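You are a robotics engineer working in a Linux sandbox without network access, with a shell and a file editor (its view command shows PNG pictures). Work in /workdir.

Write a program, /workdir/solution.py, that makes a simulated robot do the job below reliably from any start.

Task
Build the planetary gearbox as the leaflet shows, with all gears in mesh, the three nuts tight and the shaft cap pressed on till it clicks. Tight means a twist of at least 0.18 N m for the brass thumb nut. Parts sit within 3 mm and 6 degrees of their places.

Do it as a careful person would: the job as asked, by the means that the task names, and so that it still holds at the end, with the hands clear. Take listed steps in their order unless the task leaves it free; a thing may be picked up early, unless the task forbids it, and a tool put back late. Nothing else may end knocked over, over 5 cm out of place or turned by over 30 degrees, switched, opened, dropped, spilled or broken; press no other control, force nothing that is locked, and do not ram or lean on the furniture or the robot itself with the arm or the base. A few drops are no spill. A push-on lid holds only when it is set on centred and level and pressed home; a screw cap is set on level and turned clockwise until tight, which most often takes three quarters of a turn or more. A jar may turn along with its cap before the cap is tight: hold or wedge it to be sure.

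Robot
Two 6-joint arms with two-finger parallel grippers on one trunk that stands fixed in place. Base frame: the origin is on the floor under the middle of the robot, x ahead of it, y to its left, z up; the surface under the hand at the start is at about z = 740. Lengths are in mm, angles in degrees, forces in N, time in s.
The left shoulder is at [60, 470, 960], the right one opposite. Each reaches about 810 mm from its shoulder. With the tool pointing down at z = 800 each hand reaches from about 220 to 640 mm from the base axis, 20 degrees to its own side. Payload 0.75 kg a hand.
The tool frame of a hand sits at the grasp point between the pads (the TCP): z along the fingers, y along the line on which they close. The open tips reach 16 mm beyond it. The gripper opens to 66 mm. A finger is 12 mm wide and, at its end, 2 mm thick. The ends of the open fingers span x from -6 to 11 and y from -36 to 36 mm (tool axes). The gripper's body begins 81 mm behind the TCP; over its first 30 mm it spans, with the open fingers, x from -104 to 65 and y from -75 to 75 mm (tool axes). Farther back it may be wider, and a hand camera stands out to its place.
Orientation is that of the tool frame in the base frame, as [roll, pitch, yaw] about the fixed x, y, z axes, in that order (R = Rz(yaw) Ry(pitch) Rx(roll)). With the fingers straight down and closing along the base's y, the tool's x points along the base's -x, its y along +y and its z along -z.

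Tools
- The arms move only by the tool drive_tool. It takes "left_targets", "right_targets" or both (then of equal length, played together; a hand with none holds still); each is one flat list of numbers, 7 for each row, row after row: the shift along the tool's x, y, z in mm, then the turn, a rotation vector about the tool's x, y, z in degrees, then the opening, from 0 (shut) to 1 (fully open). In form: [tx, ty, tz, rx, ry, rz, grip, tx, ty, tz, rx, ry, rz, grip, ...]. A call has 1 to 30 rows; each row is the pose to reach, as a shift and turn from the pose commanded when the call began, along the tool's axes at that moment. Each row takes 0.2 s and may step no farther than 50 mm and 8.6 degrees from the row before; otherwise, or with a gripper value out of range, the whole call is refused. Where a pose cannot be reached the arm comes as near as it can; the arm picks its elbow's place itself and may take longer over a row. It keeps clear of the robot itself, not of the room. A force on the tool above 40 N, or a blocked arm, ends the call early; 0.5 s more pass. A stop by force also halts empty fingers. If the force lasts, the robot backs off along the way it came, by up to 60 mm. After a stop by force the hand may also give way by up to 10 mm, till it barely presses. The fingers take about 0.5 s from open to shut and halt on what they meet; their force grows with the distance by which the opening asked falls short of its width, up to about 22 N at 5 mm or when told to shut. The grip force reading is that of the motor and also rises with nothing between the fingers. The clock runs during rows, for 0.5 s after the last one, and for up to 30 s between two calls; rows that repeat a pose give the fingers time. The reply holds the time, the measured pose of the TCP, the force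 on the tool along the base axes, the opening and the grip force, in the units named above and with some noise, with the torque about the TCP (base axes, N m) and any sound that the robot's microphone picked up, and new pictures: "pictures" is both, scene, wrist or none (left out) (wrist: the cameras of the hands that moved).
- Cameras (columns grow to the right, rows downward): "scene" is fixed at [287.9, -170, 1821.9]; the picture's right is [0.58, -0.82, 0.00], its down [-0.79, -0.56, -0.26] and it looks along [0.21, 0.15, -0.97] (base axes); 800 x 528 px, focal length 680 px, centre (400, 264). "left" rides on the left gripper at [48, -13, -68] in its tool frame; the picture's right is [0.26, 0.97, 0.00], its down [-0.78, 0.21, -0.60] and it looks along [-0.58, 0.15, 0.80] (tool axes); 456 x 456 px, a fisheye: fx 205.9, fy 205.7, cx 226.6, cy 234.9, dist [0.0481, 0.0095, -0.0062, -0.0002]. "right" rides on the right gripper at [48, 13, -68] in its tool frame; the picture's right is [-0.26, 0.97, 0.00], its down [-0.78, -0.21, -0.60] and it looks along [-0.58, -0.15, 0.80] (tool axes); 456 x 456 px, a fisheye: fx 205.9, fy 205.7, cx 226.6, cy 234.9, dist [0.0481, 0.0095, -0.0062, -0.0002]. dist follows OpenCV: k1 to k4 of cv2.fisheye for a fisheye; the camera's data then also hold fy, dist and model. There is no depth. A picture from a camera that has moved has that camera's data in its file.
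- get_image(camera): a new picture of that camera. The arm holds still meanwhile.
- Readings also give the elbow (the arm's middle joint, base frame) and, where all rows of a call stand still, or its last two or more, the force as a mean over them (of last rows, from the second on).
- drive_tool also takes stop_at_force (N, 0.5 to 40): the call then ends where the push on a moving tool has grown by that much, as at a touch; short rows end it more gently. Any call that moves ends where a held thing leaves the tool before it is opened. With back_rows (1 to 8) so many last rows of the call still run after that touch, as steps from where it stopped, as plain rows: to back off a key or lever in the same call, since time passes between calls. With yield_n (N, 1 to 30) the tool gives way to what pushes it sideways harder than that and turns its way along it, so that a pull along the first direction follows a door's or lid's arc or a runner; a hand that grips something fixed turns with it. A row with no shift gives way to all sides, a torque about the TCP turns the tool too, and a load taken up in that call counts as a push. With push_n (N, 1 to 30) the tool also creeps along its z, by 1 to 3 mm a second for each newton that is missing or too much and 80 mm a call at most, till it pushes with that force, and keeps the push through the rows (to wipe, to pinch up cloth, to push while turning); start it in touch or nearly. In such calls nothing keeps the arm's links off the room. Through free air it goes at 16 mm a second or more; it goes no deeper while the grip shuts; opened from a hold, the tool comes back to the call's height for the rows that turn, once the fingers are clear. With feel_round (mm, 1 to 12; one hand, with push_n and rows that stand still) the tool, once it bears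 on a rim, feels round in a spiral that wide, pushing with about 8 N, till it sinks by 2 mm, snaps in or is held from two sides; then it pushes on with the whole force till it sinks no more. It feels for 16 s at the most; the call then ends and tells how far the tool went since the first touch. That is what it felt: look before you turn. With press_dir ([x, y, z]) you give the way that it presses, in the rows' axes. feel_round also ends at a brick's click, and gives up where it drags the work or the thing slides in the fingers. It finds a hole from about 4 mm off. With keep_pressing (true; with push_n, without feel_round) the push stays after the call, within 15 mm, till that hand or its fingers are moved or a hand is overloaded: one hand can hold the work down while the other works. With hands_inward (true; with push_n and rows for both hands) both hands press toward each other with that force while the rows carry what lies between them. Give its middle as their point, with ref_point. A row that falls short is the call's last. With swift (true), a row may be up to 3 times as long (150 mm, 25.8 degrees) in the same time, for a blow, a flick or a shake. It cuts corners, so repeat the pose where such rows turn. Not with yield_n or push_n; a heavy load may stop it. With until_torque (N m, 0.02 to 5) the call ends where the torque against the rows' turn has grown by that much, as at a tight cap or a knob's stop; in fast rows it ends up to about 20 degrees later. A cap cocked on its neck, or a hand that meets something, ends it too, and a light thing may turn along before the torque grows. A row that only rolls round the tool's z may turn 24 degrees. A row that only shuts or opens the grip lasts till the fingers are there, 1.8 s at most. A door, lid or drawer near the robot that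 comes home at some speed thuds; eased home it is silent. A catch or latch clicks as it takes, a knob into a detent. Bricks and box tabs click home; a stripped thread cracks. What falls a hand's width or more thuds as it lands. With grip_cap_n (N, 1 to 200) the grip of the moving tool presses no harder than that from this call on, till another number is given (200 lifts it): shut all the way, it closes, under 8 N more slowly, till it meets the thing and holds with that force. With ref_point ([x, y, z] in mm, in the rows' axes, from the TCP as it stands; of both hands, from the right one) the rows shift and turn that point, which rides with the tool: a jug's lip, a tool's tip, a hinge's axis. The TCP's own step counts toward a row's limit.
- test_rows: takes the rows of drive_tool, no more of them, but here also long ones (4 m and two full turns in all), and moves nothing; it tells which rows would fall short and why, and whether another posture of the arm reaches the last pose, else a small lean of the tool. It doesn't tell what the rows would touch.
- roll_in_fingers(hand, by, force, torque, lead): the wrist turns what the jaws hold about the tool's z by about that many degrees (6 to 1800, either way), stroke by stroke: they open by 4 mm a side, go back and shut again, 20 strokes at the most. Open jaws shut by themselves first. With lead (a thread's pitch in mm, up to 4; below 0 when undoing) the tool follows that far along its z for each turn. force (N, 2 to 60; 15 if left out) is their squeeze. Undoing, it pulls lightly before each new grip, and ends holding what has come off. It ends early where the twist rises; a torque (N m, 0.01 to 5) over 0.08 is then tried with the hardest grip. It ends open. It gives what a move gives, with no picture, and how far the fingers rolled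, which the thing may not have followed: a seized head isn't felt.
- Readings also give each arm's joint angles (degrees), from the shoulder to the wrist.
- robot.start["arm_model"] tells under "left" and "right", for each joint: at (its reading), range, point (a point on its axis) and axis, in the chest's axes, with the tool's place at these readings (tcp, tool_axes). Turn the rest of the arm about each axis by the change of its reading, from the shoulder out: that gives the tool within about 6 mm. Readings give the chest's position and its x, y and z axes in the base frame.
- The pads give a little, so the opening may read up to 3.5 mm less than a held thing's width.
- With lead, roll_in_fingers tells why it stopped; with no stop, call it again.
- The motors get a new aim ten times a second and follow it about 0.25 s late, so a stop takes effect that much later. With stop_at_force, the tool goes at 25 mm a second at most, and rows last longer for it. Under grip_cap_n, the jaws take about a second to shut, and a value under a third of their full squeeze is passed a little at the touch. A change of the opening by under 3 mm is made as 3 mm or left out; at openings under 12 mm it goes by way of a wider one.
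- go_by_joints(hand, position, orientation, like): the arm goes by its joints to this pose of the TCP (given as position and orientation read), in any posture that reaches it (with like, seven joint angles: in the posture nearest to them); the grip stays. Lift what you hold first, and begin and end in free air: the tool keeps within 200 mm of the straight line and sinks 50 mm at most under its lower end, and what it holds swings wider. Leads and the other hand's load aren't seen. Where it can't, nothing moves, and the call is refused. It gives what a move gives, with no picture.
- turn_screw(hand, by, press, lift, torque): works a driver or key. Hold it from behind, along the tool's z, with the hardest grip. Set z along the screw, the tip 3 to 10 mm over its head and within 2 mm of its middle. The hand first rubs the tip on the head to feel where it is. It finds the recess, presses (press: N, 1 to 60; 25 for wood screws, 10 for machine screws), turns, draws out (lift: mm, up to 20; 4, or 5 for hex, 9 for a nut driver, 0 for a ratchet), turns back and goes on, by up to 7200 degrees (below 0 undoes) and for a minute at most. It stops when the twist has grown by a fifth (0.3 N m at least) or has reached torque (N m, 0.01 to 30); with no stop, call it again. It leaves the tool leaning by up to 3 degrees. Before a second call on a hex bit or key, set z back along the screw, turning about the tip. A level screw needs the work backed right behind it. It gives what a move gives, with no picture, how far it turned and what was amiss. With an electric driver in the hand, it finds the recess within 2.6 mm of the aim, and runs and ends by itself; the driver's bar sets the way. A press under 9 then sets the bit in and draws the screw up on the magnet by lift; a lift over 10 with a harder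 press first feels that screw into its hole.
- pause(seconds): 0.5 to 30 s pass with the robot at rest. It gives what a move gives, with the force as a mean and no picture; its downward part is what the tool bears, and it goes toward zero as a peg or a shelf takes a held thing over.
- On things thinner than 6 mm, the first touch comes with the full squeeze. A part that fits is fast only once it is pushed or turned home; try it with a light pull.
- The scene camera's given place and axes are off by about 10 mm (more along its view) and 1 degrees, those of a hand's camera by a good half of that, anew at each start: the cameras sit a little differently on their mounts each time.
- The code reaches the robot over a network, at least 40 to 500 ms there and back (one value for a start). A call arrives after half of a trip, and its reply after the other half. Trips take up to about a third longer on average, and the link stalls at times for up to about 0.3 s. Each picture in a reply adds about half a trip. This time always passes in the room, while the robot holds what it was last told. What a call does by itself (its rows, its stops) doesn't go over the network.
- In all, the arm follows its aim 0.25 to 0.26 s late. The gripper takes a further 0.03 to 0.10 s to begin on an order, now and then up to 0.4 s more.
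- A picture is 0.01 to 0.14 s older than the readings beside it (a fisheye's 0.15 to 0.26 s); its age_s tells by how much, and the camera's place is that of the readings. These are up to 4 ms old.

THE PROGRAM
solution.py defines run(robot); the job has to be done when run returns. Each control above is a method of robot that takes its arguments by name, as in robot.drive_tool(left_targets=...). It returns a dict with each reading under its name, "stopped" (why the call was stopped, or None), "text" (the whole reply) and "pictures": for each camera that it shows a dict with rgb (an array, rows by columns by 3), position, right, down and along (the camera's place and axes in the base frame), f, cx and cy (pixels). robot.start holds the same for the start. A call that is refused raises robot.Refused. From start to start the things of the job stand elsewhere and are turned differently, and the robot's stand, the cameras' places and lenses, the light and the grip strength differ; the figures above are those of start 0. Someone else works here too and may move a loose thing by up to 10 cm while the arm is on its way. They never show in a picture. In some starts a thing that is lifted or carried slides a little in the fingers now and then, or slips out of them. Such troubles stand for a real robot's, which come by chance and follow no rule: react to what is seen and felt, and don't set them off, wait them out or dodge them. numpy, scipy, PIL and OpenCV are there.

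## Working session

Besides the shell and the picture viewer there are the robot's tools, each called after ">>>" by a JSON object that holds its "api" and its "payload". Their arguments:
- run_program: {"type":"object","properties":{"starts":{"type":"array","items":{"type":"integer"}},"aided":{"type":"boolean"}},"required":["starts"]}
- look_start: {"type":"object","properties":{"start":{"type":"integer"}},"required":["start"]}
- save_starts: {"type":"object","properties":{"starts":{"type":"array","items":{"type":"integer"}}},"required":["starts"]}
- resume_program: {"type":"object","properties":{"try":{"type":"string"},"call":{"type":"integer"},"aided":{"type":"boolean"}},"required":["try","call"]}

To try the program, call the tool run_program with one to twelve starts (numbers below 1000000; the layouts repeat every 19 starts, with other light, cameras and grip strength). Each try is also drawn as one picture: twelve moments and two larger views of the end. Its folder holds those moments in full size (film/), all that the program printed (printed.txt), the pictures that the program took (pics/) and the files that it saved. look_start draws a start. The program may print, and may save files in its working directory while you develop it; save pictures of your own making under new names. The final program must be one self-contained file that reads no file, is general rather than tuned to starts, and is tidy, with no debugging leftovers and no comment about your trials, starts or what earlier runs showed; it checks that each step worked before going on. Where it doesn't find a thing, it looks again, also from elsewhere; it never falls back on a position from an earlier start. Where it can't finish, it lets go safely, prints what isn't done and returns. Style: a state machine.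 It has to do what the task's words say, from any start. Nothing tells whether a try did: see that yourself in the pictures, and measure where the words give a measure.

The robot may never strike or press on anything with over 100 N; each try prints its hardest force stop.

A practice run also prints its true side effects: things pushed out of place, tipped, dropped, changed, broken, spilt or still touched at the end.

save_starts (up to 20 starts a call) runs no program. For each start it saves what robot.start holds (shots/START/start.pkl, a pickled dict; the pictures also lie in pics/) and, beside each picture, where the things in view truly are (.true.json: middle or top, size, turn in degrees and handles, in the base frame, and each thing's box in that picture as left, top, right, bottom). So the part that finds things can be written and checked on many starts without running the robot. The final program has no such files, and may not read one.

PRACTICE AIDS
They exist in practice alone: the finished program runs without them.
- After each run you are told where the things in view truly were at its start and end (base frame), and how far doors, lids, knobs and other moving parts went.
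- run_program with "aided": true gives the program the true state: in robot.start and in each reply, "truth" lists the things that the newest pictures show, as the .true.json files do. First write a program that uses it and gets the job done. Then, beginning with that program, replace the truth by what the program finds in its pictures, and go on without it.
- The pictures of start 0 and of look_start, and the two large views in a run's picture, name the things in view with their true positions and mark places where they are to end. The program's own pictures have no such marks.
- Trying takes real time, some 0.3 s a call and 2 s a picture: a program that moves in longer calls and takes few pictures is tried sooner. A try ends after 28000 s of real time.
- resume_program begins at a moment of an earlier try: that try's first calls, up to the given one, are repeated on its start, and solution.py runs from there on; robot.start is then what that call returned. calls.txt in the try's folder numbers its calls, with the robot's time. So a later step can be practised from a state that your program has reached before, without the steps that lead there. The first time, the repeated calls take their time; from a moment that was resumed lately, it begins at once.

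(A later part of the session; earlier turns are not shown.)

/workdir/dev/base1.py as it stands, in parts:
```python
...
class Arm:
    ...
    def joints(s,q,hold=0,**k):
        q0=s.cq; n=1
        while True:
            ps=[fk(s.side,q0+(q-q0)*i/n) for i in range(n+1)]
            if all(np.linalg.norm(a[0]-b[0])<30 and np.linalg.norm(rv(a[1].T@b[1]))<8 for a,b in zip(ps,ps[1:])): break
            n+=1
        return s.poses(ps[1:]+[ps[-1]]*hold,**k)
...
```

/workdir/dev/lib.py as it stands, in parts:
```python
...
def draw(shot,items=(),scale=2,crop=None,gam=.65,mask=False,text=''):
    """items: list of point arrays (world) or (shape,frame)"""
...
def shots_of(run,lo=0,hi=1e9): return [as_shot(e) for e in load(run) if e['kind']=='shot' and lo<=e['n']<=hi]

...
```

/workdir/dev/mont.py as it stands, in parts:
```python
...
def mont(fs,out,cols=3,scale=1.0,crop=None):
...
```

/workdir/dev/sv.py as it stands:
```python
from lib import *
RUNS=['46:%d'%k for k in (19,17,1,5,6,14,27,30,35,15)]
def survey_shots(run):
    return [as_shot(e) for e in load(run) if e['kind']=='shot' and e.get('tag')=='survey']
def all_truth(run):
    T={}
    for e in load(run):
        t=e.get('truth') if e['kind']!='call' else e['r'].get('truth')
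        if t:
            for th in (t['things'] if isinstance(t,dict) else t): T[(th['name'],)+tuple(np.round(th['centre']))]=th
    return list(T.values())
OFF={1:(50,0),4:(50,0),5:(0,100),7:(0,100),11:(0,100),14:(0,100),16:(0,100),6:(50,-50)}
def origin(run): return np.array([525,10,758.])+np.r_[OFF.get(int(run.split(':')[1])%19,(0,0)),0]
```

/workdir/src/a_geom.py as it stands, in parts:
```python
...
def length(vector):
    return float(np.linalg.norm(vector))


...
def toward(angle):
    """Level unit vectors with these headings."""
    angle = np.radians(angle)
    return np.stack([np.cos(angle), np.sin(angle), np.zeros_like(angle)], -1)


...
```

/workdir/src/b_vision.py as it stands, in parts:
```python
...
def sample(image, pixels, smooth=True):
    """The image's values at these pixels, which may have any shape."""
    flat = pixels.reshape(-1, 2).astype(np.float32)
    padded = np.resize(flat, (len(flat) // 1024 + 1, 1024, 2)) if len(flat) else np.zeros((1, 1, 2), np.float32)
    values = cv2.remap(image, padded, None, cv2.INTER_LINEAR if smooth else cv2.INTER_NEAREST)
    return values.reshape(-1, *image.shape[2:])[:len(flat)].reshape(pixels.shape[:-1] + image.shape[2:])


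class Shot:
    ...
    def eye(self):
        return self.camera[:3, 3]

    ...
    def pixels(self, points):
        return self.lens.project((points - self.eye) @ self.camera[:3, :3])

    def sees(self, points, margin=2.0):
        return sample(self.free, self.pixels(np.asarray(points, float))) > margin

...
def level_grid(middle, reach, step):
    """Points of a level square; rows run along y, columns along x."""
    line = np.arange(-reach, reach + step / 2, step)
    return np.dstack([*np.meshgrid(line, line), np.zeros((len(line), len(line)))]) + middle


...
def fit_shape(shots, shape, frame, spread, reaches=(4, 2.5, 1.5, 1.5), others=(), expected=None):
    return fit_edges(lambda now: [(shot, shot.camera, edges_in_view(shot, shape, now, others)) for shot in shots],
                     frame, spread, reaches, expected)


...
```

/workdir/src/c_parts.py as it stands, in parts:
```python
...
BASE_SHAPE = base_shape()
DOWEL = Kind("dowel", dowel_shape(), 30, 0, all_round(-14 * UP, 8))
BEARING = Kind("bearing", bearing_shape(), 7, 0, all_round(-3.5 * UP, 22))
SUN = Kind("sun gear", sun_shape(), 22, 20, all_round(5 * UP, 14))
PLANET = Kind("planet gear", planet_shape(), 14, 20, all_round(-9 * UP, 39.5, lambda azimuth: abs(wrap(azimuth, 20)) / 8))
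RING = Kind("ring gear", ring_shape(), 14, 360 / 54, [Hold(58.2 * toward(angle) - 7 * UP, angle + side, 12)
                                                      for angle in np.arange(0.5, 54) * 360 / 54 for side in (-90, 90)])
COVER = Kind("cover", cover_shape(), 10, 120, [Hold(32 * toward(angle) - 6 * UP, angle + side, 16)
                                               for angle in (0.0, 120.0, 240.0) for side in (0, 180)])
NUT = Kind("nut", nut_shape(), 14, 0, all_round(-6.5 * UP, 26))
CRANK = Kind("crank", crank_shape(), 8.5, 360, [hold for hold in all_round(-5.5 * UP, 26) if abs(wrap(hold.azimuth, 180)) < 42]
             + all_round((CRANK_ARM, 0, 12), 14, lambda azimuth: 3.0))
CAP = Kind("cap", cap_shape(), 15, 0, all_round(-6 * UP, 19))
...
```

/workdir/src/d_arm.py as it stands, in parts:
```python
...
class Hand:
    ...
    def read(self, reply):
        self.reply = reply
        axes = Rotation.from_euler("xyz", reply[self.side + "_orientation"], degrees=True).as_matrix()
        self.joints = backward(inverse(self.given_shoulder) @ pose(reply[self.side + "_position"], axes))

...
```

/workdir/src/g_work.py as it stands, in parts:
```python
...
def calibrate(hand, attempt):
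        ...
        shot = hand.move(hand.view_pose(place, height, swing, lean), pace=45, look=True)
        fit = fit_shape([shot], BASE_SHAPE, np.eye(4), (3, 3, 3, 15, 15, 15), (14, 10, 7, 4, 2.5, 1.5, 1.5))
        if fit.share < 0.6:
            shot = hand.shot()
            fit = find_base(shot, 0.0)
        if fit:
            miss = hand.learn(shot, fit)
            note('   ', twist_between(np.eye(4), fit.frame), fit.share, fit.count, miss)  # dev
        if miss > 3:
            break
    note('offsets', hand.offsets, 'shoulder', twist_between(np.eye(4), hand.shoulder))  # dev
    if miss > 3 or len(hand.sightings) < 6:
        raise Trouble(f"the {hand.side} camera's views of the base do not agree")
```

>>> {"api": "run_program", "payload": {"starts": [19,17,1,5,6,14,27,30,35,15], "aided": true}}

```text
start 19: the program ran to its end; ended at 104 s after 41 calls; force stops 0; side effects: none; picture: runs/046_start19/film.png
truly, at the start (base frame, mm): steel dowel middle [430.0, 150.0, 763.0], turned -90.0 degrees; planet gear middle [440.0, 395.0, 759.0], turned -90.0 degrees; steel dowel middle [488.0, 150.0, 763.0], turned -90.0 degrees; planet gear middle [445.0, 207.0, 755.0], turned -16.0 degrees; steel dowel middle [546.0, 150.0, 763.0], turned -90.0 degrees; planet gear middle [376.0, 145.0, 753.0], turned 53.0 degrees; blue bearing middle [510.0, 400.0, 757.0], turned -90.0 degrees; blue bearing middle [510.0, 340.0, 757.0], turned -90.0 degrees; blue bearing middle [510.0, 280.0, 757.0], turned -90.0 degrees; blue bearing middle [510.0, 220.0, 757.0], turned -90.0 degrees; sun gear middle [640.0, 210.0, 780.0], turned -90.0 degrees; ring gear middle [645.0, 360.0, 760.0], turned 148.0 degrees; three-armed cover middle [601.0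, -320.0, 761.0], turned -90.0 degrees; hand crank middle [686.0, -87.0, 765.0], turned 92.0 degrees; brass thumb nut middle [435.0, -140.0, 758.0], turned -90.0 degrees; brass thumb nut middle [435.0, -205.0, 758.0], turned -90.0 degrees
truly, at the end (base frame, mm): steel dowel middle [430.0, 150.0, 763.0], turned -90.0 degrees; planet gear middle [440.0, 395.0, 759.0], turned -90.0 degrees; steel dowel middle [488.0, 150.0, 763.0], turned -90.0 degrees; planet gear middle [445.0, 207.0, 755.0], turned -16.0 degrees; steel dowel middle [546.0, 150.0, 763.0], turned -90.0 degrees; planet gear middle [376.0, 145.0, 753.0], turned 53.0 degrees; blue bearing middle [510.0, 400.0, 757.0], turned -90.0 degrees; blue bearing middle [510.0, 340.0, 757.0], turned -90.0 degrees; blue bearing middle [510.0, 280.0, 757.0], turned -90.0 degrees; blue bearing middle [510.0, 220.0, 757.0], turned -90.0 degrees; sun gear middle [640.0, 210.0, 780.0], turned -90.0 degrees; ring gear middle [645.0, 360.0, 760.0], turned 148.0 degrees; three-armed cover middle [601.0, -320.0, 761.0], turned -90.0 degrees; hand crank middle [686.0, -87.0, 765.0], turned 92.0 degrees; brass thumb nut middle [435.0, -140.0, 758.0], turned -90.0 degrees; brass thumb nut middle [435.0, -205.0, 758.0], turned -90.0 degrees
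calls 41 real 74 cpu 5

start 17: the program ran to its end; ended at 104 s after 41 calls; force stops 0; side effects: none; picture: runs/046_start17/film.png
truly, at the start (base frame, mm): steel dowel middle [430.0, 150.0, 763.0], turned -90.0 degrees; planet gear middle [339.0, 178.0, 747.0], turned 131.0 degrees; steel dowel middle [488.0, 150.0, 763.0], turned -90.0 degrees; planet gear middle [440.0, 320.0, 759.0], turned -90.0 degrees; steel dowel middle [546.0, 150.0, 763.0], turned -90.0 degrees; planet gear middle [436.0, 194.0, 755.0], turned -38.0 degrees; blue bearing middle [510.0, 400.0, 757.0], turned -90.0 degrees; blue bearing middle [510.0, 340.0, 757.0], turned -90.0 degrees; blue bearing middle [510.0, 280.0, 757.0], turned -90.0 degrees; blue bearing middle [510.0, 220.0, 757.0], turned -90.0 degrees; sun gear middle [640.0, 210.0, 780.0], turned -90.0 degrees; ring gear middle [698.0, 342.0, 757.0], turned -170.0 degrees; three-armed cover middle [601.0, -320.0, 761.0], turned -90.0 degrees; hand crank middle [683.0, -89.0, 765.0], turned -92.0 degrees; brass thumb nut middle [377.0, -249.0, 751.0], turned 26.0 degrees; brass thumb nut middle [435.0, -205.0, 758.0], turned -90.0 degrees
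truly, at the end (base frame, mm): steel dowel middle [430.0, 150.0, 763.0], turned -90.0 degrees; planet gear middle [339.0, 178.0, 747.0], turned 131.0 degrees; steel dowel middle [488.0, 150.0, 763.0], turned -90.0 degrees; planet gear middle [440.0, 320.0, 759.0], turned -90.0 degrees; steel dowel middle [546.0, 150.0, 763.0], turned -90.0 degrees; planet gear middle [436.0, 194.0, 755.0], turned -38.0 degrees; blue bearing middle [510.0, 400.0, 757.0], turned -90.0 degrees; blue bearing middle [510.0, 340.0, 757.0], turned -90.0 degrees; blue bearing middle [510.0, 280.0, 757.0], turned -90.0 degrees; blue bearing middle [510.0, 220.0, 757.0], turned -90.0 degrees; sun gear middle [640.0, 210.0, 780.0], turned -90.0 degrees; ring gear middle [698.0, 342.0, 757.0], turned -170.0 degrees; three-armed cover middle [601.0, -320.0, 761.0], turned -90.0 degrees; hand crank middle [683.0, -89.0, 765.0], turned -92.0 degrees; brass thumb nut middle [377.0, -249.0, 751.0], turned 26.0 degrees; brass thumb nut middle [435.0, -205.0, 758.0], turned -90.0 degrees
calls 41 real 88 cpu 5

start 1: the program ran to its end; ended at 108 s after 42 calls; force stops 0; side effects: none; picture: runs/046_start1/film.png
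truly, at the start (base frame, mm): steel dowel middle [480.0, 150.0, 763.0], turned -90.0 degrees; planet gear middle [490.0, 395.0, 759.0], turned -90.0 degrees; steel dowel middle [538.0, 150.0, 763.0], turned -90.0 degrees; planet gear middle [490.0, 320.0, 759.0], turned -90.0 degrees; steel dowel middle [596.0, 150.0, 763.0], turned -90.0 degrees; planet gear middle [416.0, 164.0, 751.0], turned -126.0 degrees; blue bearing middle [560.0, 400.0, 757.0], turned -90.0 degrees; blue bearing middle [560.0, 340.0, 757.0], turned -90.0 degrees; blue bearing middle [560.0, 280.0, 757.0], turned -90.0 degrees; blue bearing middle [560.0, 220.0, 757.0], turned -90.0 degrees; sun gear middle [690.0, 210.0, 780.0], turned -90.0 degrees; ring gear middle [753.0, 345.0, 757.0], turned -35.0 degrees; three-armed cover middle [651.0, -320.0, 761.0], turned -90.0 degrees; hand crank middle [685.0, -158.0, 765.0], turned -90.0 degrees; brass thumb nut middle [485.0, -140.0, 758.0], turned -90.0 degrees; brass thumb nut middle [485.0, -205.0, 758.0], turned -90.0 degrees
truly, at the end (base frame, mm): steel dowel middle [480.0, 150.0, 763.0], turned -90.0 degrees; planet gear middle [490.0, 395.0, 759.0], turned -90.0 degrees; steel dowel middle [538.0, 150.0, 763.0], turned -90.0 degrees; planet gear middle [490.0, 320.0, 759.0], turned -90.0 degrees; steel dowel middle [596.0, 150.0, 763.0], turned -90.0 degrees; planet gear middle [416.0, 164.0, 751.0], turned -126.0 degrees; blue bearing middle [560.0, 400.0, 757.0], turned -90.0 degrees; blue bearing middle [560.0, 340.0, 757.0], turned -90.0 degrees; blue bearing middle [560.0, 280.0, 757.0], turned -90.0 degrees; blue bearing middle [560.0, 220.0, 757.0], turned -90.0 degrees; sun gear middle [690.0, 210.0, 780.0], turned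 -90.0 degrees; ring gear middle [753.0, 345.0, 757.0], turned -35.0 degrees; three-armed cover middle [651.0, -320.0, 761.0], turned -90.0 degrees; hand crank middle [685.0, -158.0, 765.0], turned -90.0 degrees; brass thumb nut middle [485.0, -140.0, 758.0], turned -90.0 degrees; brass thumb nut middle [485.0, -205.0, 758.0], turned -90.0 degrees
calls 42 real 93 cpu 6

start 5: the program ran to its end; ended at 110 s after 41 calls; force stops 0; side effects: none; picture: runs/046_start5/film.png
truly, at the start (base frame, mm): steel dowel middle [430.0, 250.0, 763.0], turned -90.0 degrees; planet gear middle [440.0, 495.0, 759.0], turned -90.0 degrees; steel dowel middle [488.0, 250.0, 763.0], turned -90.0 degrees; planet gear middle [348.0, 281.0, 747.0], turned 170.0 degrees; steel dowel middle [546.0, 250.0, 763.0], turned -90.0 degrees; planet gear middle [435.0, 302.0, 755.0], turned 7.0 degrees; blue bearing middle [510.0, 500.0, 757.0], turned -90.0 degrees; blue bearing middle [510.0, 440.0, 757.0], turned -90.0 degrees; blue bearing middle [510.0, 380.0, 757.0], turned -90.0 degrees; blue bearing middle [510.0, 320.0, 757.0], turned -90.0 degrees; sun gear middle [640.0, 310.0, 780.0], turned -90.0 degrees; ring gear middle [707.0, 452.0, 756.0], turned -176.0 degrees; three-armed cover middle [601.0, -220.0, 761.0], turned -90.0 degrees; hand crank middle [635.0, -58.0, 765.0], turned -90.0 degrees; brass thumb nut middle [359.0, -144.0, 747.0], turned -61.0 degrees; brass thumb nut middle [435.0, -105.0, 758.0], turned -90.0 degrees
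truly, at the end (base frame, mm): steel dowel middle [430.0, 250.0, 763.0], turned -90.0 degrees; planet gear middle [440.0, 495.0, 759.0], turned -90.0 degrees; steel dowel middle [488.0, 250.0, 763.0], turned -90.0 degrees; planet gear middle [348.0, 281.0, 747.0], turned 170.0 degrees; steel dowel middle [546.0, 250.0, 763.0], turned -90.0 degrees; planet gear middle [435.0, 302.0, 755.0], turned 7.0 degrees; blue bearing middle [510.0, 500.0, 757.0], turned -90.0 degrees; blue bearing middle [510.0, 440.0, 757.0], turned -90.0 degrees; blue bearing middle [510.0, 380.0, 757.0], turned -90.0 degrees; blue bearing middle [510.0, 320.0, 757.0], turned -90.0 degrees; sun gear middle [640.0, 310.0, 780.0], turned -90.0 degrees; ring gear middle [707.0, 452.0, 756.0], turned -176.0 degrees; three-armed cover middle [601.0, -220.0, 761.0], turned -90.0 degrees; hand crank middle [635.0, -58.0, 765.0], turned -90.0 degrees; brass thumb nut middle [359.0, -144.0, 747.0], turned -61.0 degrees; brass thumb nut middle [435.0, -105.0, 758.0], turned -90.0 degrees
calls 41 real 76 cpu 5

start 6: the program ran to its end; ended at 117 s after 41 calls; force stops 0; side effects: none; picture: runs/046_start6/film.png
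truly, at the start (base frame, mm): steel dowel middle [480.0, 100.0, 763.0], turned -90.0 degrees; planet gear middle [436.0, 60.0, 755.0], turned -7.0 degrees; steel dowel middle [538.0, 100.0, 763.0], turned -90.0 degrees; planet gear middle [490.0, 270.0, 759.0], turned -90.0 degrees; steel dowel middle [596.0, 100.0, 763.0], turned -90.0 degrees; planet gear middle [425.0, 136.0, 752.0], turned -165.0 degrees; blue bearing middle [560.0, 350.0, 757.0], turned -90.0 degrees; blue bearing middle [560.0, 290.0, 757.0], turned -90.0 degrees; blue bearing middle [560.0, 230.0, 757.0], turned -90.0 degrees; blue bearing middle [560.0, 170.0, 757.0], turned -90.0 degrees; sun gear middle [690.0, 160.0, 780.0], turned -90.0 degrees; ring gear middle [756.0, 325.0, 755.0], turned -177.0 degrees; three-armed cover middle [651.0, -370.0, 761.0], turned -90.0 degrees; hand crank middle [685.0, -209.0, 765.0], turned -90.0 degrees; brass thumb nut middle [485.0, -190.0, 758.0], turned -90.0 degrees; brass thumb nut middle [485.0, -255.0, 758.0], turned -90.0 degrees
truly, at the end (base frame, mm): steel dowel middle [480.0, 100.0, 763.0], turned -90.0 degrees; planet gear middle [436.0, 60.0, 755.0], turned -7.0 degrees; steel dowel middle [538.0, 100.0, 763.0], turned -90.0 degrees; planet gear middle [490.0, 270.0, 759.0], turned -90.0 degrees; steel dowel middle [596.0, 100.0, 763.0], turned -90.0 degrees; planet gear middle [425.0, 136.0, 752.0], turned -165.0 degrees; blue bearing middle [560.0, 350.0, 757.0], turned -90.0 degrees; blue bearing middle [560.0, 290.0, 757.0], turned -90.0 degrees; blue bearing middle [560.0, 230.0, 757.0], turned -90.0 degrees; blue bearing middle [560.0, 170.0, 757.0], turned -90.0 degrees; sun gear middle [690.0, 160.0, 780.0], turned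 -90.0 degrees; ring gear middle [756.0, 325.0, 755.0], turned -177.0 degrees; three-armed cover middle [651.0, -370.0, 761.0], turned -90.0 degrees; hand crank middle [685.0, -209.0, 765.0], turned -90.0 degrees; brass thumb nut middle [485.0, -190.0, 758.0], turned -90.0 degrees; brass thumb nut middle [485.0, -255.0, 758.0], turned -90.0 degrees
calls 41 real 90 cpu 4

start 14: the program ran to its end; ended at 95 s after 30 calls; force stops 0; side effects: none; picture: runs/046_start14/film.png
truly, at the start (base frame, mm): steel dowel middle [430.0, 250.0, 763.0], turned -90.0 degrees; planet gear middle [440.0, 495.0, 759.0], turned -90.0 degrees; steel dowel middle [488.0, 250.0, 763.0], turned -90.0 degrees; planet gear middle [377.0, 209.0, 753.0], turned 177.0 degrees; steel dowel middle [682.0, 151.0, 763.0], turned 29.0 degrees; planet gear middle [379.0, 290.0, 753.0], turned 138.0 degrees; blue bearing middle [510.0, 500.0, 757.0], turned -90.0 degrees; blue bearing middle [510.0, 440.0, 757.0], turned -90.0 degrees; blue bearing middle [510.0, 380.0, 757.0], turned -90.0 degrees; blue bearing middle [510.0, 320.0, 757.0], turned -90.0 degrees; sun gear middle [640.0, 310.0, 780.0], turned -90.0 degrees; ring gear middle [697.0, 431.0, 757.0], turned -23.0 degrees; three-armed cover middle [601.0, -220.0, 761.0], turned -90.0 degrees; hand crank middle [635.0, -59.0, 765.0], turned -90.0 degrees; brass thumb nut middle [367.0, -144.0, 747.0], turned 171.0 degrees; brass thumb nut middle [432.0, -145.0, 755.0], turned 80.0 degrees
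truly, at the end (base frame, mm): steel dowel middle [430.0, 250.0, 763.0], turned -90.0 degrees; planet gear middle [440.0, 495.0, 759.0], turned -90.0 degrees; steel dowel middle [488.0, 250.0, 763.0], turned -90.0 degrees; planet gear middle [377.0, 209.0, 753.0], turned 177.0 degrees; steel dowel middle [682.0, 151.0, 763.0], turned 29.0 degrees; planet gear middle [379.0, 290.0, 753.0], turned 138.0 degrees; blue bearing middle [510.0, 500.0, 757.0], turned -90.0 degrees; blue bearing middle [510.0, 440.0, 757.0], turned -90.0 degrees; blue bearing middle [510.0, 380.0, 757.0], turned -90.0 degrees; blue bearing middle [510.0, 320.0, 757.0], turned -90.0 degrees; sun gear middle [640.0, 310.0, 780.0], turned -90.0 degrees; ring gear middle [697.0, 431.0, 757.0], turned -23.0 degrees; three-armed cover middle [601.0, -220.0, 761.0], turned -90.0 degrees; hand crank middle [635.0, -59.0, 765.0], turned -90.0 degrees; brass thumb nut middle [367.0, -144.0, 747.0], turned 171.0 degrees; brass thumb nut middle [432.0, -145.0, 755.0], turned 80.0 degrees
Traceback (most recent call last):
  File "solution.py", line 1213, in run
    main(Spy(robot))
    ~~~~^^^^^^^^^^^^
  File "solution.py", line 1232, in main
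    calibrate(hand, 0)
    ~~~~~~~~~^^^^^^^^^
  File "solution.py", line 1123, in calibrate
    raise Trouble(f"the {hand.side} camera's views of the base do not agree")
<run_path>.Trouble: the right camera's views of the base do not agree

calls 30 real 75 cpu 6

start 27: the program ran to its end; ended at 104 s after 41 calls; force stops 0; side effects: none; picture: runs/046_start27/film.png
truly, at the start (base frame, mm): steel dowel middle [430.0, 150.0, 763.0], turned -90.0 degrees; planet gear middle [440.0, 395.0, 759.0], turned -90.0 degrees; steel dowel middle [488.0, 150.0, 763.0], turned -90.0 degrees; planet gear middle [360.0, 152.0, 747.0], turned 81.0 degrees; steel dowel middle [546.0, 150.0, 763.0], turned -90.0 degrees; planet gear middle [440.0, 245.0, 759.0], turned -90.0 degrees; blue bearing middle [510.0, 400.0, 757.0], turned -90.0 degrees; blue bearing middle [510.0, 340.0, 757.0], turned -90.0 degrees; blue bearing middle [510.0, 280.0, 757.0], turned -90.0 degrees; blue bearing middle [510.0, 220.0, 757.0], turned -90.0 degrees; sun gear middle [640.0, 210.0, 780.0], turned -90.0 degrees; ring gear middle [697.0, 341.0, 757.0], turned -82.0 degrees; three-armed cover middle [601.0, -320.0, 761.0], turned -90.0 degrees; hand crank middle [695.0, -107.0, 765.0], turned 94.0 degrees; brass thumb nut middle [435.0, -140.0, 758.0], turned -90.0 degrees; brass thumb nut middle [435.0, -205.0, 758.0], turned -90.0 degrees
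truly, at the end (base frame, mm): steel dowel middle [430.0, 150.0, 763.0], turned -90.0 degrees; planet gear middle [440.0, 395.0, 759.0], turned -90.0 degrees; steel dowel middle [488.0, 150.0, 763.0], turned -90.0 degrees; planet gear middle [360.0, 152.0, 747.0], turned 81.0 degrees; steel dowel middle [546.0, 150.0, 763.0], turned -90.0 degrees; planet gear middle [440.0, 245.0, 759.0], turned -90.0 degrees; blue bearing middle [510.0, 400.0, 757.0], turned -90.0 degrees; blue bearing middle [510.0, 340.0, 757.0], turned -90.0 degrees; blue bearing middle [510.0, 280.0, 757.0], turned -90.0 degrees; blue bearing middle [510.0, 220.0, 757.0], turned -90.0 degrees; sun gear middle [640.0, 210.0, 780.0], turned -90.0 degrees; ring gear middle [697.0, 341.0, 757.0], turned -82.0 degrees; three-armed cover middle [601.0, -320.0, 761.0], turned -90.0 degrees; hand crank middle [695.0, -107.0, 765.0], turned 94.0 degrees; brass thumb nut middle [435.0, -140.0, 758.0], turned -90.0 degrees; brass thumb nut middle [435.0, -205.0, 758.0], turned -90.0 degrees
calls 41 real 90 cpu 5

start 30: the program ran to its end; ended at 116 s after 41 calls; force stops 0; side effects: none; picture: runs/046_start30/film.png
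truly, at the start (base frame, mm): steel dowel middle [430.0, 250.0, 763.0], turned -90.0 degrees; planet gear middle [440.0, 495.0, 759.0], turned -90.0 degrees; steel dowel middle [488.0, 250.0, 763.0], turned -90.0 degrees; planet gear middle [440.0, 420.0, 759.0], turned -90.0 degrees; steel dowel middle [670.0, 164.0, 763.0], turned -108.0 degrees; planet gear middle [351.0, 251.0, 747.0], turned 58.0 degrees; blue bearing middle [510.0, 500.0, 757.0], turned -90.0 degrees; blue bearing middle [510.0, 440.0, 757.0], turned -90.0 degrees; blue bearing middle [510.0, 380.0, 757.0], turned -90.0 degrees; blue bearing middle [510.0, 320.0, 757.0], turned -90.0 degrees; sun gear middle [640.0, 310.0, 780.0], turned -90.0 degrees; ring gear middle [695.0, 462.0, 757.0], turned -59.0 degrees; three-armed cover middle [601.0, -220.0, 761.0], turned -90.0 degrees; hand crank middle [635.0, -59.0, 765.0], turned -90.0 degrees; brass thumb nut middle [435.0, -149.0, 755.0], turned -2.0 degrees; brass thumb nut middle [435.0, -105.0, 758.0], turned -90.0 degrees
truly, at the end (base frame, mm): steel dowel middle [430.0, 250.0, 763.0], turned -90.0 degrees; planet gear middle [440.0, 495.0, 759.0], turned -90.0 degrees; steel dowel middle [488.0, 250.0, 763.0], turned -90.0 degrees; planet gear middle [440.0, 420.0, 759.0], turned -90.0 degrees; steel dowel middle [670.0, 164.0, 763.0], turned -108.0 degrees; planet gear middle [351.0, 251.0, 747.0], turned 58.0 degrees; blue bearing middle [510.0, 500.0, 757.0], turned -90.0 degrees; blue bearing middle [510.0, 440.0, 757.0], turned -90.0 degrees; blue bearing middle [510.0, 380.0, 757.0], turned -90.0 degrees; blue bearing middle [510.0, 320.0, 757.0], turned -90.0 degrees; sun gear middle [640.0, 310.0, 780.0], turned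 -90.0 degrees; ring gear middle [695.0, 462.0, 757.0], turned -59.0 degrees; three-armed cover middle [601.0, -220.0, 761.0], turned -90.0 degrees; hand crank middle [635.0, -59.0, 765.0], turned -90.0 degrees; brass thumb nut middle [435.0, -149.0, 755.0], turned -2.0 degrees; brass thumb nut middle [435.0, -105.0, 758.0], turned -90.0 degrees
calls 41 real 94 cpu 5

start 35: the program ran to its end; ended at 107 s after 41 calls; force stops 0; side effects: none; picture: runs/046_start35/film.png
truly, at the start (base frame, mm): steel dowel middle [430.0, 250.0, 763.0], turned -90.0 degrees; planet gear middle [440.0, 495.0, 759.0], turned -90.0 degrees; steel dowel middle [488.0, 250.0, 763.0], turned -90.0 degrees; planet gear middle [440.0, 420.0, 759.0], turned -90.0 degrees; steel dowel middle [668.0, 149.0, 763.0], turned -88.0 degrees; planet gear middle [362.0, 239.0, 747.0], turned -6.0 degrees; blue bearing middle [510.0, 500.0, 757.0], turned -90.0 degrees; blue bearing middle [510.0, 440.0, 757.0], turned -90.0 degrees; blue bearing middle [510.0, 380.0, 757.0], turned -90.0 degrees; blue bearing middle [510.0, 320.0, 757.0], turned -90.0 degrees; sun gear middle [640.0, 310.0, 780.0], turned -90.0 degrees; ring gear middle [646.0, 430.0, 760.0], turned 25.0 degrees; three-armed cover middle [601.0, -220.0, 761.0], turned -90.0 degrees; hand crank middle [635.0, -58.0, 765.0], turned -90.0 degrees; brass thumb nut middle [435.0, -40.0, 758.0], turned -90.0 degrees; brass thumb nut middle [435.0, -105.0, 758.0], turned -90.0 degrees
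truly, at the end (base frame, mm): steel dowel middle [430.0, 250.0, 763.0], turned -90.0 degrees; planet gear middle [440.0, 495.0, 759.0], turned -90.0 degrees; steel dowel middle [488.0, 250.0, 763.0], turned -90.0 degrees; planet gear middle [440.0, 420.0, 759.0], turned -90.0 degrees; steel dowel middle [668.0, 149.0, 763.0], turned -88.0 degrees; planet gear middle [362.0, 239.0, 747.0], turned -6.0 degrees; blue bearing middle [510.0, 500.0, 757.0], turned -90.0 degrees; blue bearing middle [510.0, 440.0, 757.0], turned -90.0 degrees; blue bearing middle [510.0, 380.0, 757.0], turned -90.0 degrees; blue bearing middle [510.0, 320.0, 757.0], turned -90.0 degrees; sun gear middle [640.0, 310.0, 780.0], turned -90.0 degrees; ring gear middle [646.0, 430.0, 760.0], turned 25.0 degrees; three-armed cover middle [601.0, -220.0, 761.0], turned -90.0 degrees; hand crank middle [635.0, -58.0, 765.0], turned -90.0 degrees; brass thumb nut middle [435.0, -40.0, 758.0], turned -90.0 degrees; brass thumb nut middle [435.0, -105.0, 758.0], turned -90.0 degrees
calls 41 real 97 cpu 5

start 15: the program ran to its end; ended at 106 s after 41 calls; force stops 0; side effects: none; picture: runs/046_start15/film.png
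truly, at the start (base frame, mm): steel dowel middle [430.0, 150.0, 763.0], turned -90.0 degrees; planet gear middle [440.0, 395.0, 759.0], turned -90.0 degrees; steel dowel middle [488.0, 150.0, 763.0], turned -90.0 degrees; planet gear middle [457.0, 218.0, 755.0], turned 172.0 degrees; steel dowel middle [546.0, 150.0, 763.0], turned -90.0 degrees; planet gear middle [376.0, 167.0, 753.0], turned -141.0 degrees; blue bearing middle [510.0, 400.0, 757.0], turned -90.0 degrees; blue bearing middle [510.0, 340.0, 757.0], turned -90.0 degrees; blue bearing middle [510.0, 280.0, 757.0], turned -90.0 degrees; blue bearing middle [510.0, 220.0, 757.0], turned -90.0 degrees; sun gear middle [640.0, 210.0, 780.0], turned -90.0 degrees; ring gear middle [703.0, 341.0, 757.0], turned 154.0 degrees; three-armed cover middle [601.0, -320.0, 761.0], turned -90.0 degrees; hand crank middle [635.0, -159.0, 765.0], turned -90.0 degrees; brass thumb nut middle [435.0, -140.0, 758.0], turned -90.0 degrees; brass thumb nut middle [376.0, -247.0, 749.0], turned -163.0 degrees
truly, at the end (base frame, mm): steel dowel middle [430.0, 150.0, 763.0], turned -90.0 degrees; planet gear middle [440.0, 395.0, 759.0], turned -90.0 degrees; steel dowel middle [488.0, 150.0, 763.0], turned -90.0 degrees; planet gear middle [457.0, 218.0, 755.0], turned 172.0 degrees; steel dowel middle [546.0, 150.0, 763.0], turned -90.0 degrees; planet gear middle [376.0, 167.0, 753.0], turned -141.0 degrees; blue bearing middle [510.0, 400.0, 757.0], turned -90.0 degrees; blue bearing middle [510.0, 340.0, 757.0], turned -90.0 degrees; blue bearing middle [510.0, 280.0, 757.0], turned -90.0 degrees; blue bearing middle [510.0, 220.0, 757.0], turned -90.0 degrees; sun gear middle [640.0, 210.0, 780.0], turned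 -90.0 degrees; ring gear middle [703.0, 341.0, 757.0], turned 154.0 degrees; three-armed cover middle [601.0, -320.0, 761.0], turned -90.0 degrees; hand crank middle [635.0, -159.0, 765.0], turned -90.0 degrees; brass thumb nut middle [435.0, -140.0, 758.0], turned -90.0 degrees; brass thumb nut middle [376.0, -247.0, 749.0], turned -163.0 degrees
calls 41 real 93 cpu 6
```

```bash
cd /workdir/dev; sed -i "s/^RUNS=.*/RUNS=['46:%d'%k for k in (19,17,1,5,6,14,27,30,35,15)]/" sv.py; cat > t.py <<'E'
from sv import *
for run in RUNS:
    out=[]
    for s in survey_shots(run):
        f=fit_shape([s], BASE_SHAPE, np.eye(4), (.3, .3, 1, 15, 15, 1), (10, 7, 4, 2.5, 1.5, 1.5))
        out.append('%4.1f'%length(f.frame[:3,3]) if f.share>.55 and f.count>100 else ' -  ')
    print(run,*out)
E
python3 t.py
```

```text
46:19  0.6  1.3  1.3  3.2  3.4  1.4  3.7  1.8  0.9  0.3  1.2  1.5  2.0  2.0  1.7  2.2  1.7  0.8
46:17  0.5  2.1  2.2  3.2  3.5  2.2  4.3  2.4  1.2  0.1  1.0  1.6  2.0  1.3  0.9  1.6  1.1  0.4
46:1  0.8  1.3  1.2  -    -    1.2  -    1.8  0.4  0.3  0.4  0.7  1.3  1.0  1.1  0.9  0.9  0.4
46:5  0.4  1.4  1.0  1.4  -    1.0  -    1.6  0.9  0.7  1.0  0.7  2.0  2.6  1.2  2.4  1.3  0.6
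46:6  0.3  0.8  0.6  1.0  1.1  0.7  1.0  0.7  1.1  0.4  0.8  1.1  2.9  2.6  1.3  2.2  1.3  0.6
46:14  0.4  1.3  0.7  2.8  3.5  1.1  6.3  2.2  1.0
46:27  0.4  1.4  1.7  1.9  2.5  1.0  3.4  2.0  1.1  0.2  1.2  1.3  1.8  1.5  0.9  1.2  1.2  0.6
46:30  0.2  0.8  0.5  1.7  1.6  0.8  1.7  1.2  0.6  0.4  1.0  0.5  1.8  1.9  0.9  1.7  1.3  2.1
46:35  0.6  0.8  0.9  1.8  -    1.0  -    1.6  0.5  0.3  0.8  0.7  2.0  1.9  1.3  2.1  1.2  0.4
46:15  0.5  1.4  1.2  1.8  2.8  1.2  3.5  1.7  0.9  0.3  0.6  0.9  2.2  1.2  1.0  1.1  0.9  0.3
```

```bash
cd /workdir; grep -A9 'right mount' runs/046_start14/notes.txt | cut -c1-200; cd dev; python3 - <<'E'
from sv import *
S=[s for s in shots_of('46:14') if s.side=='right']
mont([draw(s,[(BASE_SHAPE,np.eye(4))] if k>2 else [],.8,text=s.n) for k,s in enumerate(S)],'/workdir/v/a.png',5,1)
E
```

```text
  24 right mount [ 0.51 -0.2  -0.17  0.39 -6.31 -4.78] 0.97 [(360, 0.69), (353, 0.68), (354, 0.68)]
  25     [-0.63 -0.33 -0.27  8.38 -3.71  5.91] 0.87 363 1.33
  26     [ -0.89   0.04  -0.76   0.94 -10.2   -7.23] 0.74 385 2.49
  27     [-0.    0.04  0.04  0.08 -1.47 -0.8 ] 0.86 355 2.83
  28     [ 0.16 -0.07 -0.08  0.59  0.25  0.13] 0.78 395 2.86
  29     [-0.26  0.11  0.1  -0.16 -0.41  0.27] 0.85 406 2.97
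  30     [-0.21  0.06  0.03 -0.23 -0.45  0.58] 0.93 330 3.08
  30 offsets [ 0.    0.31 -0.   -1.63 -0.77  0.18] shoulder [  -0.01   -0.05    0.6  -464.37 -579.69  205.35]
Traceback (most recent call last):
  File "solution.py", line 1213, in run
```

```bash
cd /workdir/dev; cat > t.py <<'E'
from sv import *
for run in RUNS:
    N=open(glob.glob('/workdir/runs/046_start%s/notes.txt'%run.split(':')[1])[0]).read().split('\n')
    print(run,[l.split()[-1] for l in N if l[5:9]=='    ' and l[:4].strip().isdigit()])
S=[s for s in shots_of('46:14') if s.side=='right']
for s in S: print(s.n,s.joints.round(1),s.eye.round())
E
python3 t.py
```

```text
46:19 ['0.3', '0.37', '0.38', '0.65', '0.65', '0.69', '0.48', '0.59', '0.93', '1.04', '1.09', '1.16']
46:17 ['0.03', '0.19', '0.3', '0.46', '0.61', '0.69', '0.43', '0.52', '0.65', '0.61', '0.7', '0.74']
46:1 ['0.53', '0.58', '0.88', '1.0', '0.97', '0.26', '0.37', '0.47', '0.47', '0.49', '0.51']
46:5 ['0.13', '0.79', '0.73', '0.78', '0.79', '0.69', '0.44', '0.76', '0.9', '1.03', '1.05', '1.12']
46:6 ['0.1', '0.46', '0.41', '0.49', '0.54', '0.59', '0.37', '0.36', '0.54', '0.66', '0.72', '0.77']
46:14 ['0.09', '0.36', '0.35', '0.39', '0.54', '0.55', '1.33', '2.49', '2.83', '2.86', '2.97', '3.08']
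46:27 ['0.12', '0.37', '0.44', '0.59', '0.81', '1.02', '0.85', '0.94', '1.12', '1.15', '1.26', '1.31']
46:30 ['0.08', '0.32', '0.42', '0.39', '0.44', '0.51', '0.41', '0.66', '0.54', '0.85', '1.19', '1.34']
46:35 ['0.18', '0.5', '0.55', '0.52', '0.57', '0.5', '1.73', '0.6', '0.73', '0.77', '0.84', '0.87']
46:15 ['0.29', '0.48', '0.61', '0.6', '0.58', '0.58', '0.87', '1.05', '1.64', '1.69', '1.73', '1.8']
22 [ 24.9   8.5 106.5  24.4  36.3 138. ] [ 482. -233. 1038.]
23 [ 33.4  16.1  95.   22.7  39.1 141.1] [ 482. -148. 1042.]
24 [ 38.5  22.4  85.1  20.5  41.9 143.8] [ 481.  -90. 1043.]
25 [ 45.9  57.8  39.1  23.1  48.4 147.2] [-10. -48. 214.]
26 [41.8 34.  93.3 81.1 17.8 88. ] [ -65. -164.  192.]
27 [ 37.6  62.6  33.8  45.8  69.2 102.2] [-24. -92. 197.]
28 [ 37.   52.7  29.8  20.1  89.7 114.7] [ -25. -142.  273.]
29 [ 47.   60.   36.8  12.   55.9 158.3] [-18. -53. 177.]
30 [ 45.1  62.9  38.1  30.3  45.6 135.2] [-18. -42. 165.]
```

View /workdir/v/a.png

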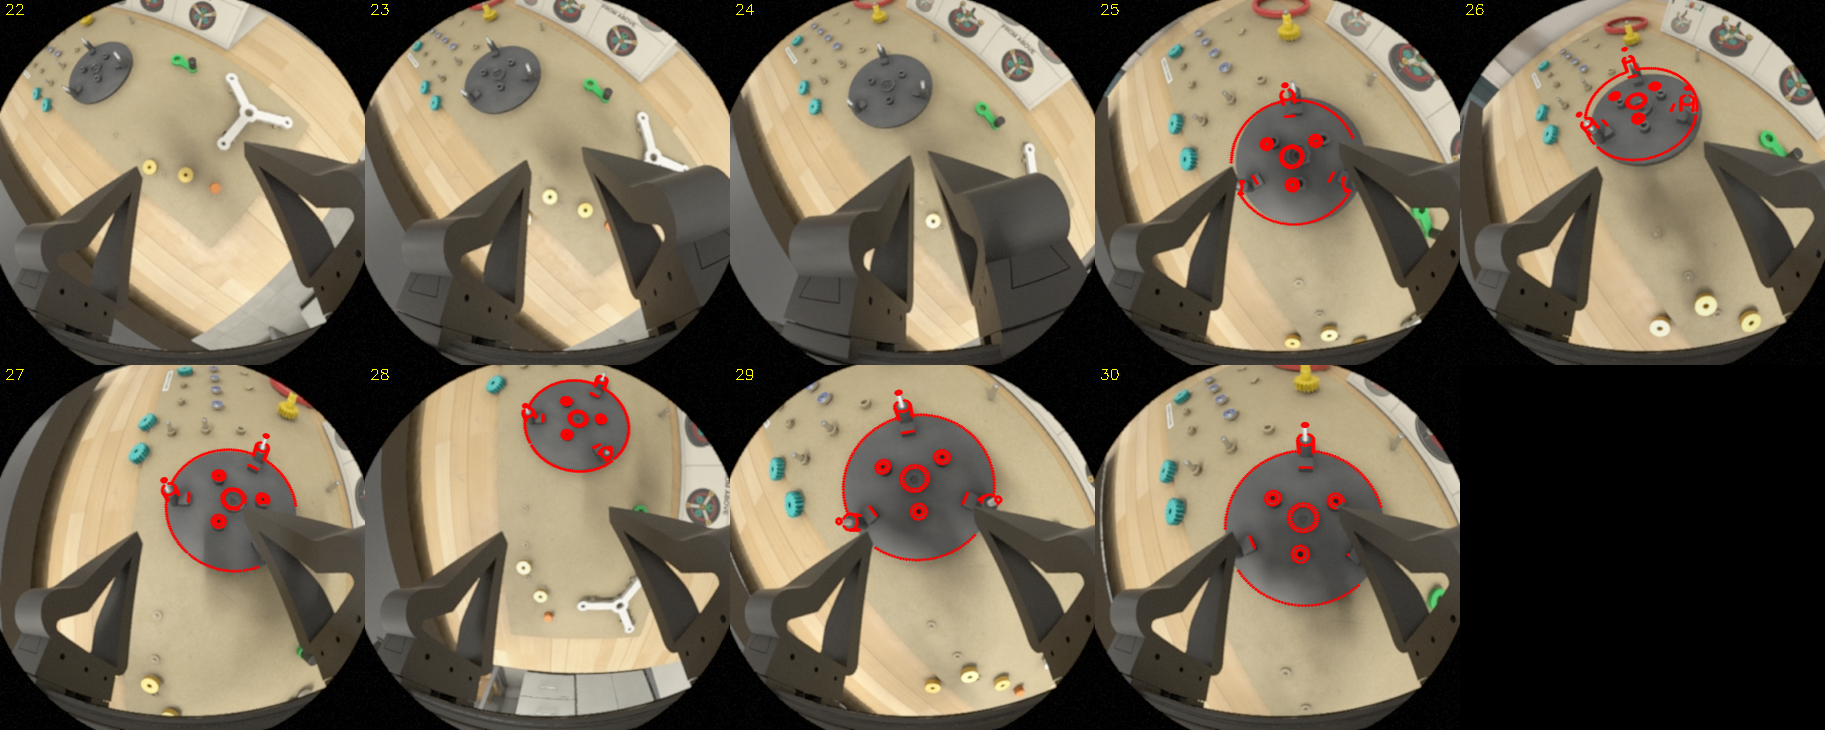

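```bash
cd /workdir; sed -i 's/if miss > 3:/if miss > 6:/; s/if miss > 3 or len/if miss > 6 or len/' src/g_work.py; cd dev; sed -i "s/(19,17,1,5,6,14,27,30,35,15)/(19,17,1,5,6,27,30,35,15)/" sv.py; cat >> sv.py <<'E'
NAMES={'dowel':DOWEL,'planet':PLANET,'bearing':BEARING,'sun':SUN,'ring gear':RING,'cover':COVER,'crank':CRANK,'nut':NUT,'cap':CAP}
def true_parts(run):
    O=origin(run); out=[]
    for t in all_truth(run):
        k=[v for n,v in NAMES.items() if n in t['name']]
        if not k: continue
        k=k[0]; top=np.array(t['centre'],float)-O
        top[2]+={DOWEL:15,PLANET:7,BEARING:3.5,SUN:-9,RING:7,COVER:5,CRANK:-8.5,NUT:7,CAP:7.5}[k]
        if k is COVER: top[0]+=19
        if k is CRANK: top-=16.5*toward(t['yaw'])
        out.append((k,top,t['tilt']))
    return out
E
cat > t.py <<'E'
from sv import *
def chroma(p):
    p=np.log(p+8); return np.stack([p[...,0]-p[...,1],p[...,2]-p[...,1],p[...,1]],-1)
D={}
R={DOWEL:(0,1.5),PLANET:(8,13),BEARING:(7,8.5),SUN:(10,13),RING:(59,61),COVER:(10,14),CRANK:(8,11),NUT:(6,10),CAP:(0,5)}
for run in RUNS:
    T=true_parts(run); print(run,len(T),[ (k.name[:3],t) for k,_,t in T if t>3],end='; ')
    for s in survey_shots(run):
        G=level_grid(s.eye*(1,1,0),200,10.).reshape(-1,3); b=np.median(chroma(sample(s.rgb,s.pixels(G[s.sees(G)]))),0)
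        for k,top,tilt in T:
            P=np.vstack([top+r*toward(np.arange(0,360,45.)) for r in R[k]])
            if s.sees(P).all() and length(top-s.eye)<290: D.setdefault(k.name,[]).append(np.median(chroma(sample(s.rgb,s.pixels(P))),0)[None]-b)
print()
for k,v in D.items():
    v=np.vstack(v); print(k,len(v),*[np.percentile(v[:,i],(2,10,30,50,70,90,98)) for i in range(3)])
E
python3 t.py
```

```text
46:19 16 [('pla', 17), ('rin', 4)]; 46:17 16 [('rin', 9), ('nut', 40)]; 46:1 16 [('pla', 12), ('rin', 9)]; 46:5 17 [('rin', 8)]; 46:6 16 [('pla', 16), ('rin', 7)]; 46:27 16 [('rin', 9)]; 46:30 18 [('rin', 9)]; 46:35 16 [('rin', 4)]; 46:15 16 [('pla', 17), ('rin', 9), ('nut', 16)]; 
dowel 132 [-0.14 -0.12 -0.1  -0.09 -0.08 -0.06 -0.05] [0.14 0.17 0.19 0.22 0.24 0.26 0.29] [-0.35 -0.28 -0.17 -0.06  0.05  0.21  0.53]
planet gear 92 [-1.33 -1.29 -1.22 -1.17 -1.11 -0.74 -0.62] [0.23 0.24 0.25 0.25 0.26 0.27 0.27] [-0.27  0.05  0.12  0.16  0.2   0.24  0.3 ]
bearing 150 [-0.37 -0.34 -0.28 -0.26 -0.23 -0.2  -0.18] [0.43 0.47 0.55 0.6  0.63 0.68 0.72] [-0.58 -0.49 -0.41 -0.34 -0.24 -0.02  0.06]
ring gear 12 [0.73 0.79 0.82 0.86 0.89 0.97 1.02] [0.15 0.16 0.18 0.21 0.24 0.25 0.26] [-0.95 -0.94 -0.88 -0.84 -0.8  -0.78 -0.71]
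sun gear 23 [0.02 0.02 0.06 0.07 0.07 0.07 0.07] [-1.19 -1.16 -1.12 -0.93 -0.88 -0.84 -0.8 ] [-0.12  0.05  0.1   0.12  0.13  0.15  0.17]
crank 20 [-1.38 -1.34 -1.32 -1.3  -1.22 -1.14 -1.1 ] [-0.52 -0.5  -0.5  -0.49 -0.48 -0.47 -0.45] [-0.28 -0.22  0.02  0.15  0.19  0.2   0.25]
nut 74 [-0.15 -0.11 -0.09 -0.03  0.06  0.08  0.14] [-0.52 -0.46 -0.43 -0.28 -0.17  0.19  0.24] [-0.34 -0.15 -0.03  0.36  0.48  0.55  0.61]
cover 22 [-0.13 -0.13 -0.12 -0.11 -0.11 -0.09 -0.07] [0.21 0.22 0.24 0.24 0.25 0.26 0.28] [0.   0.02 0.06 0.31 0.39 0.41 0.44]
cap 1 [0.16 0.16 0.16 0.16 0.16 0.16 0.16] [-0.04 -0.04 -0.04 -0.04 -0.04 -0.04 -0.04] [0.02 0.02 0.02 0.02 0.02 0.02 0.02]
```

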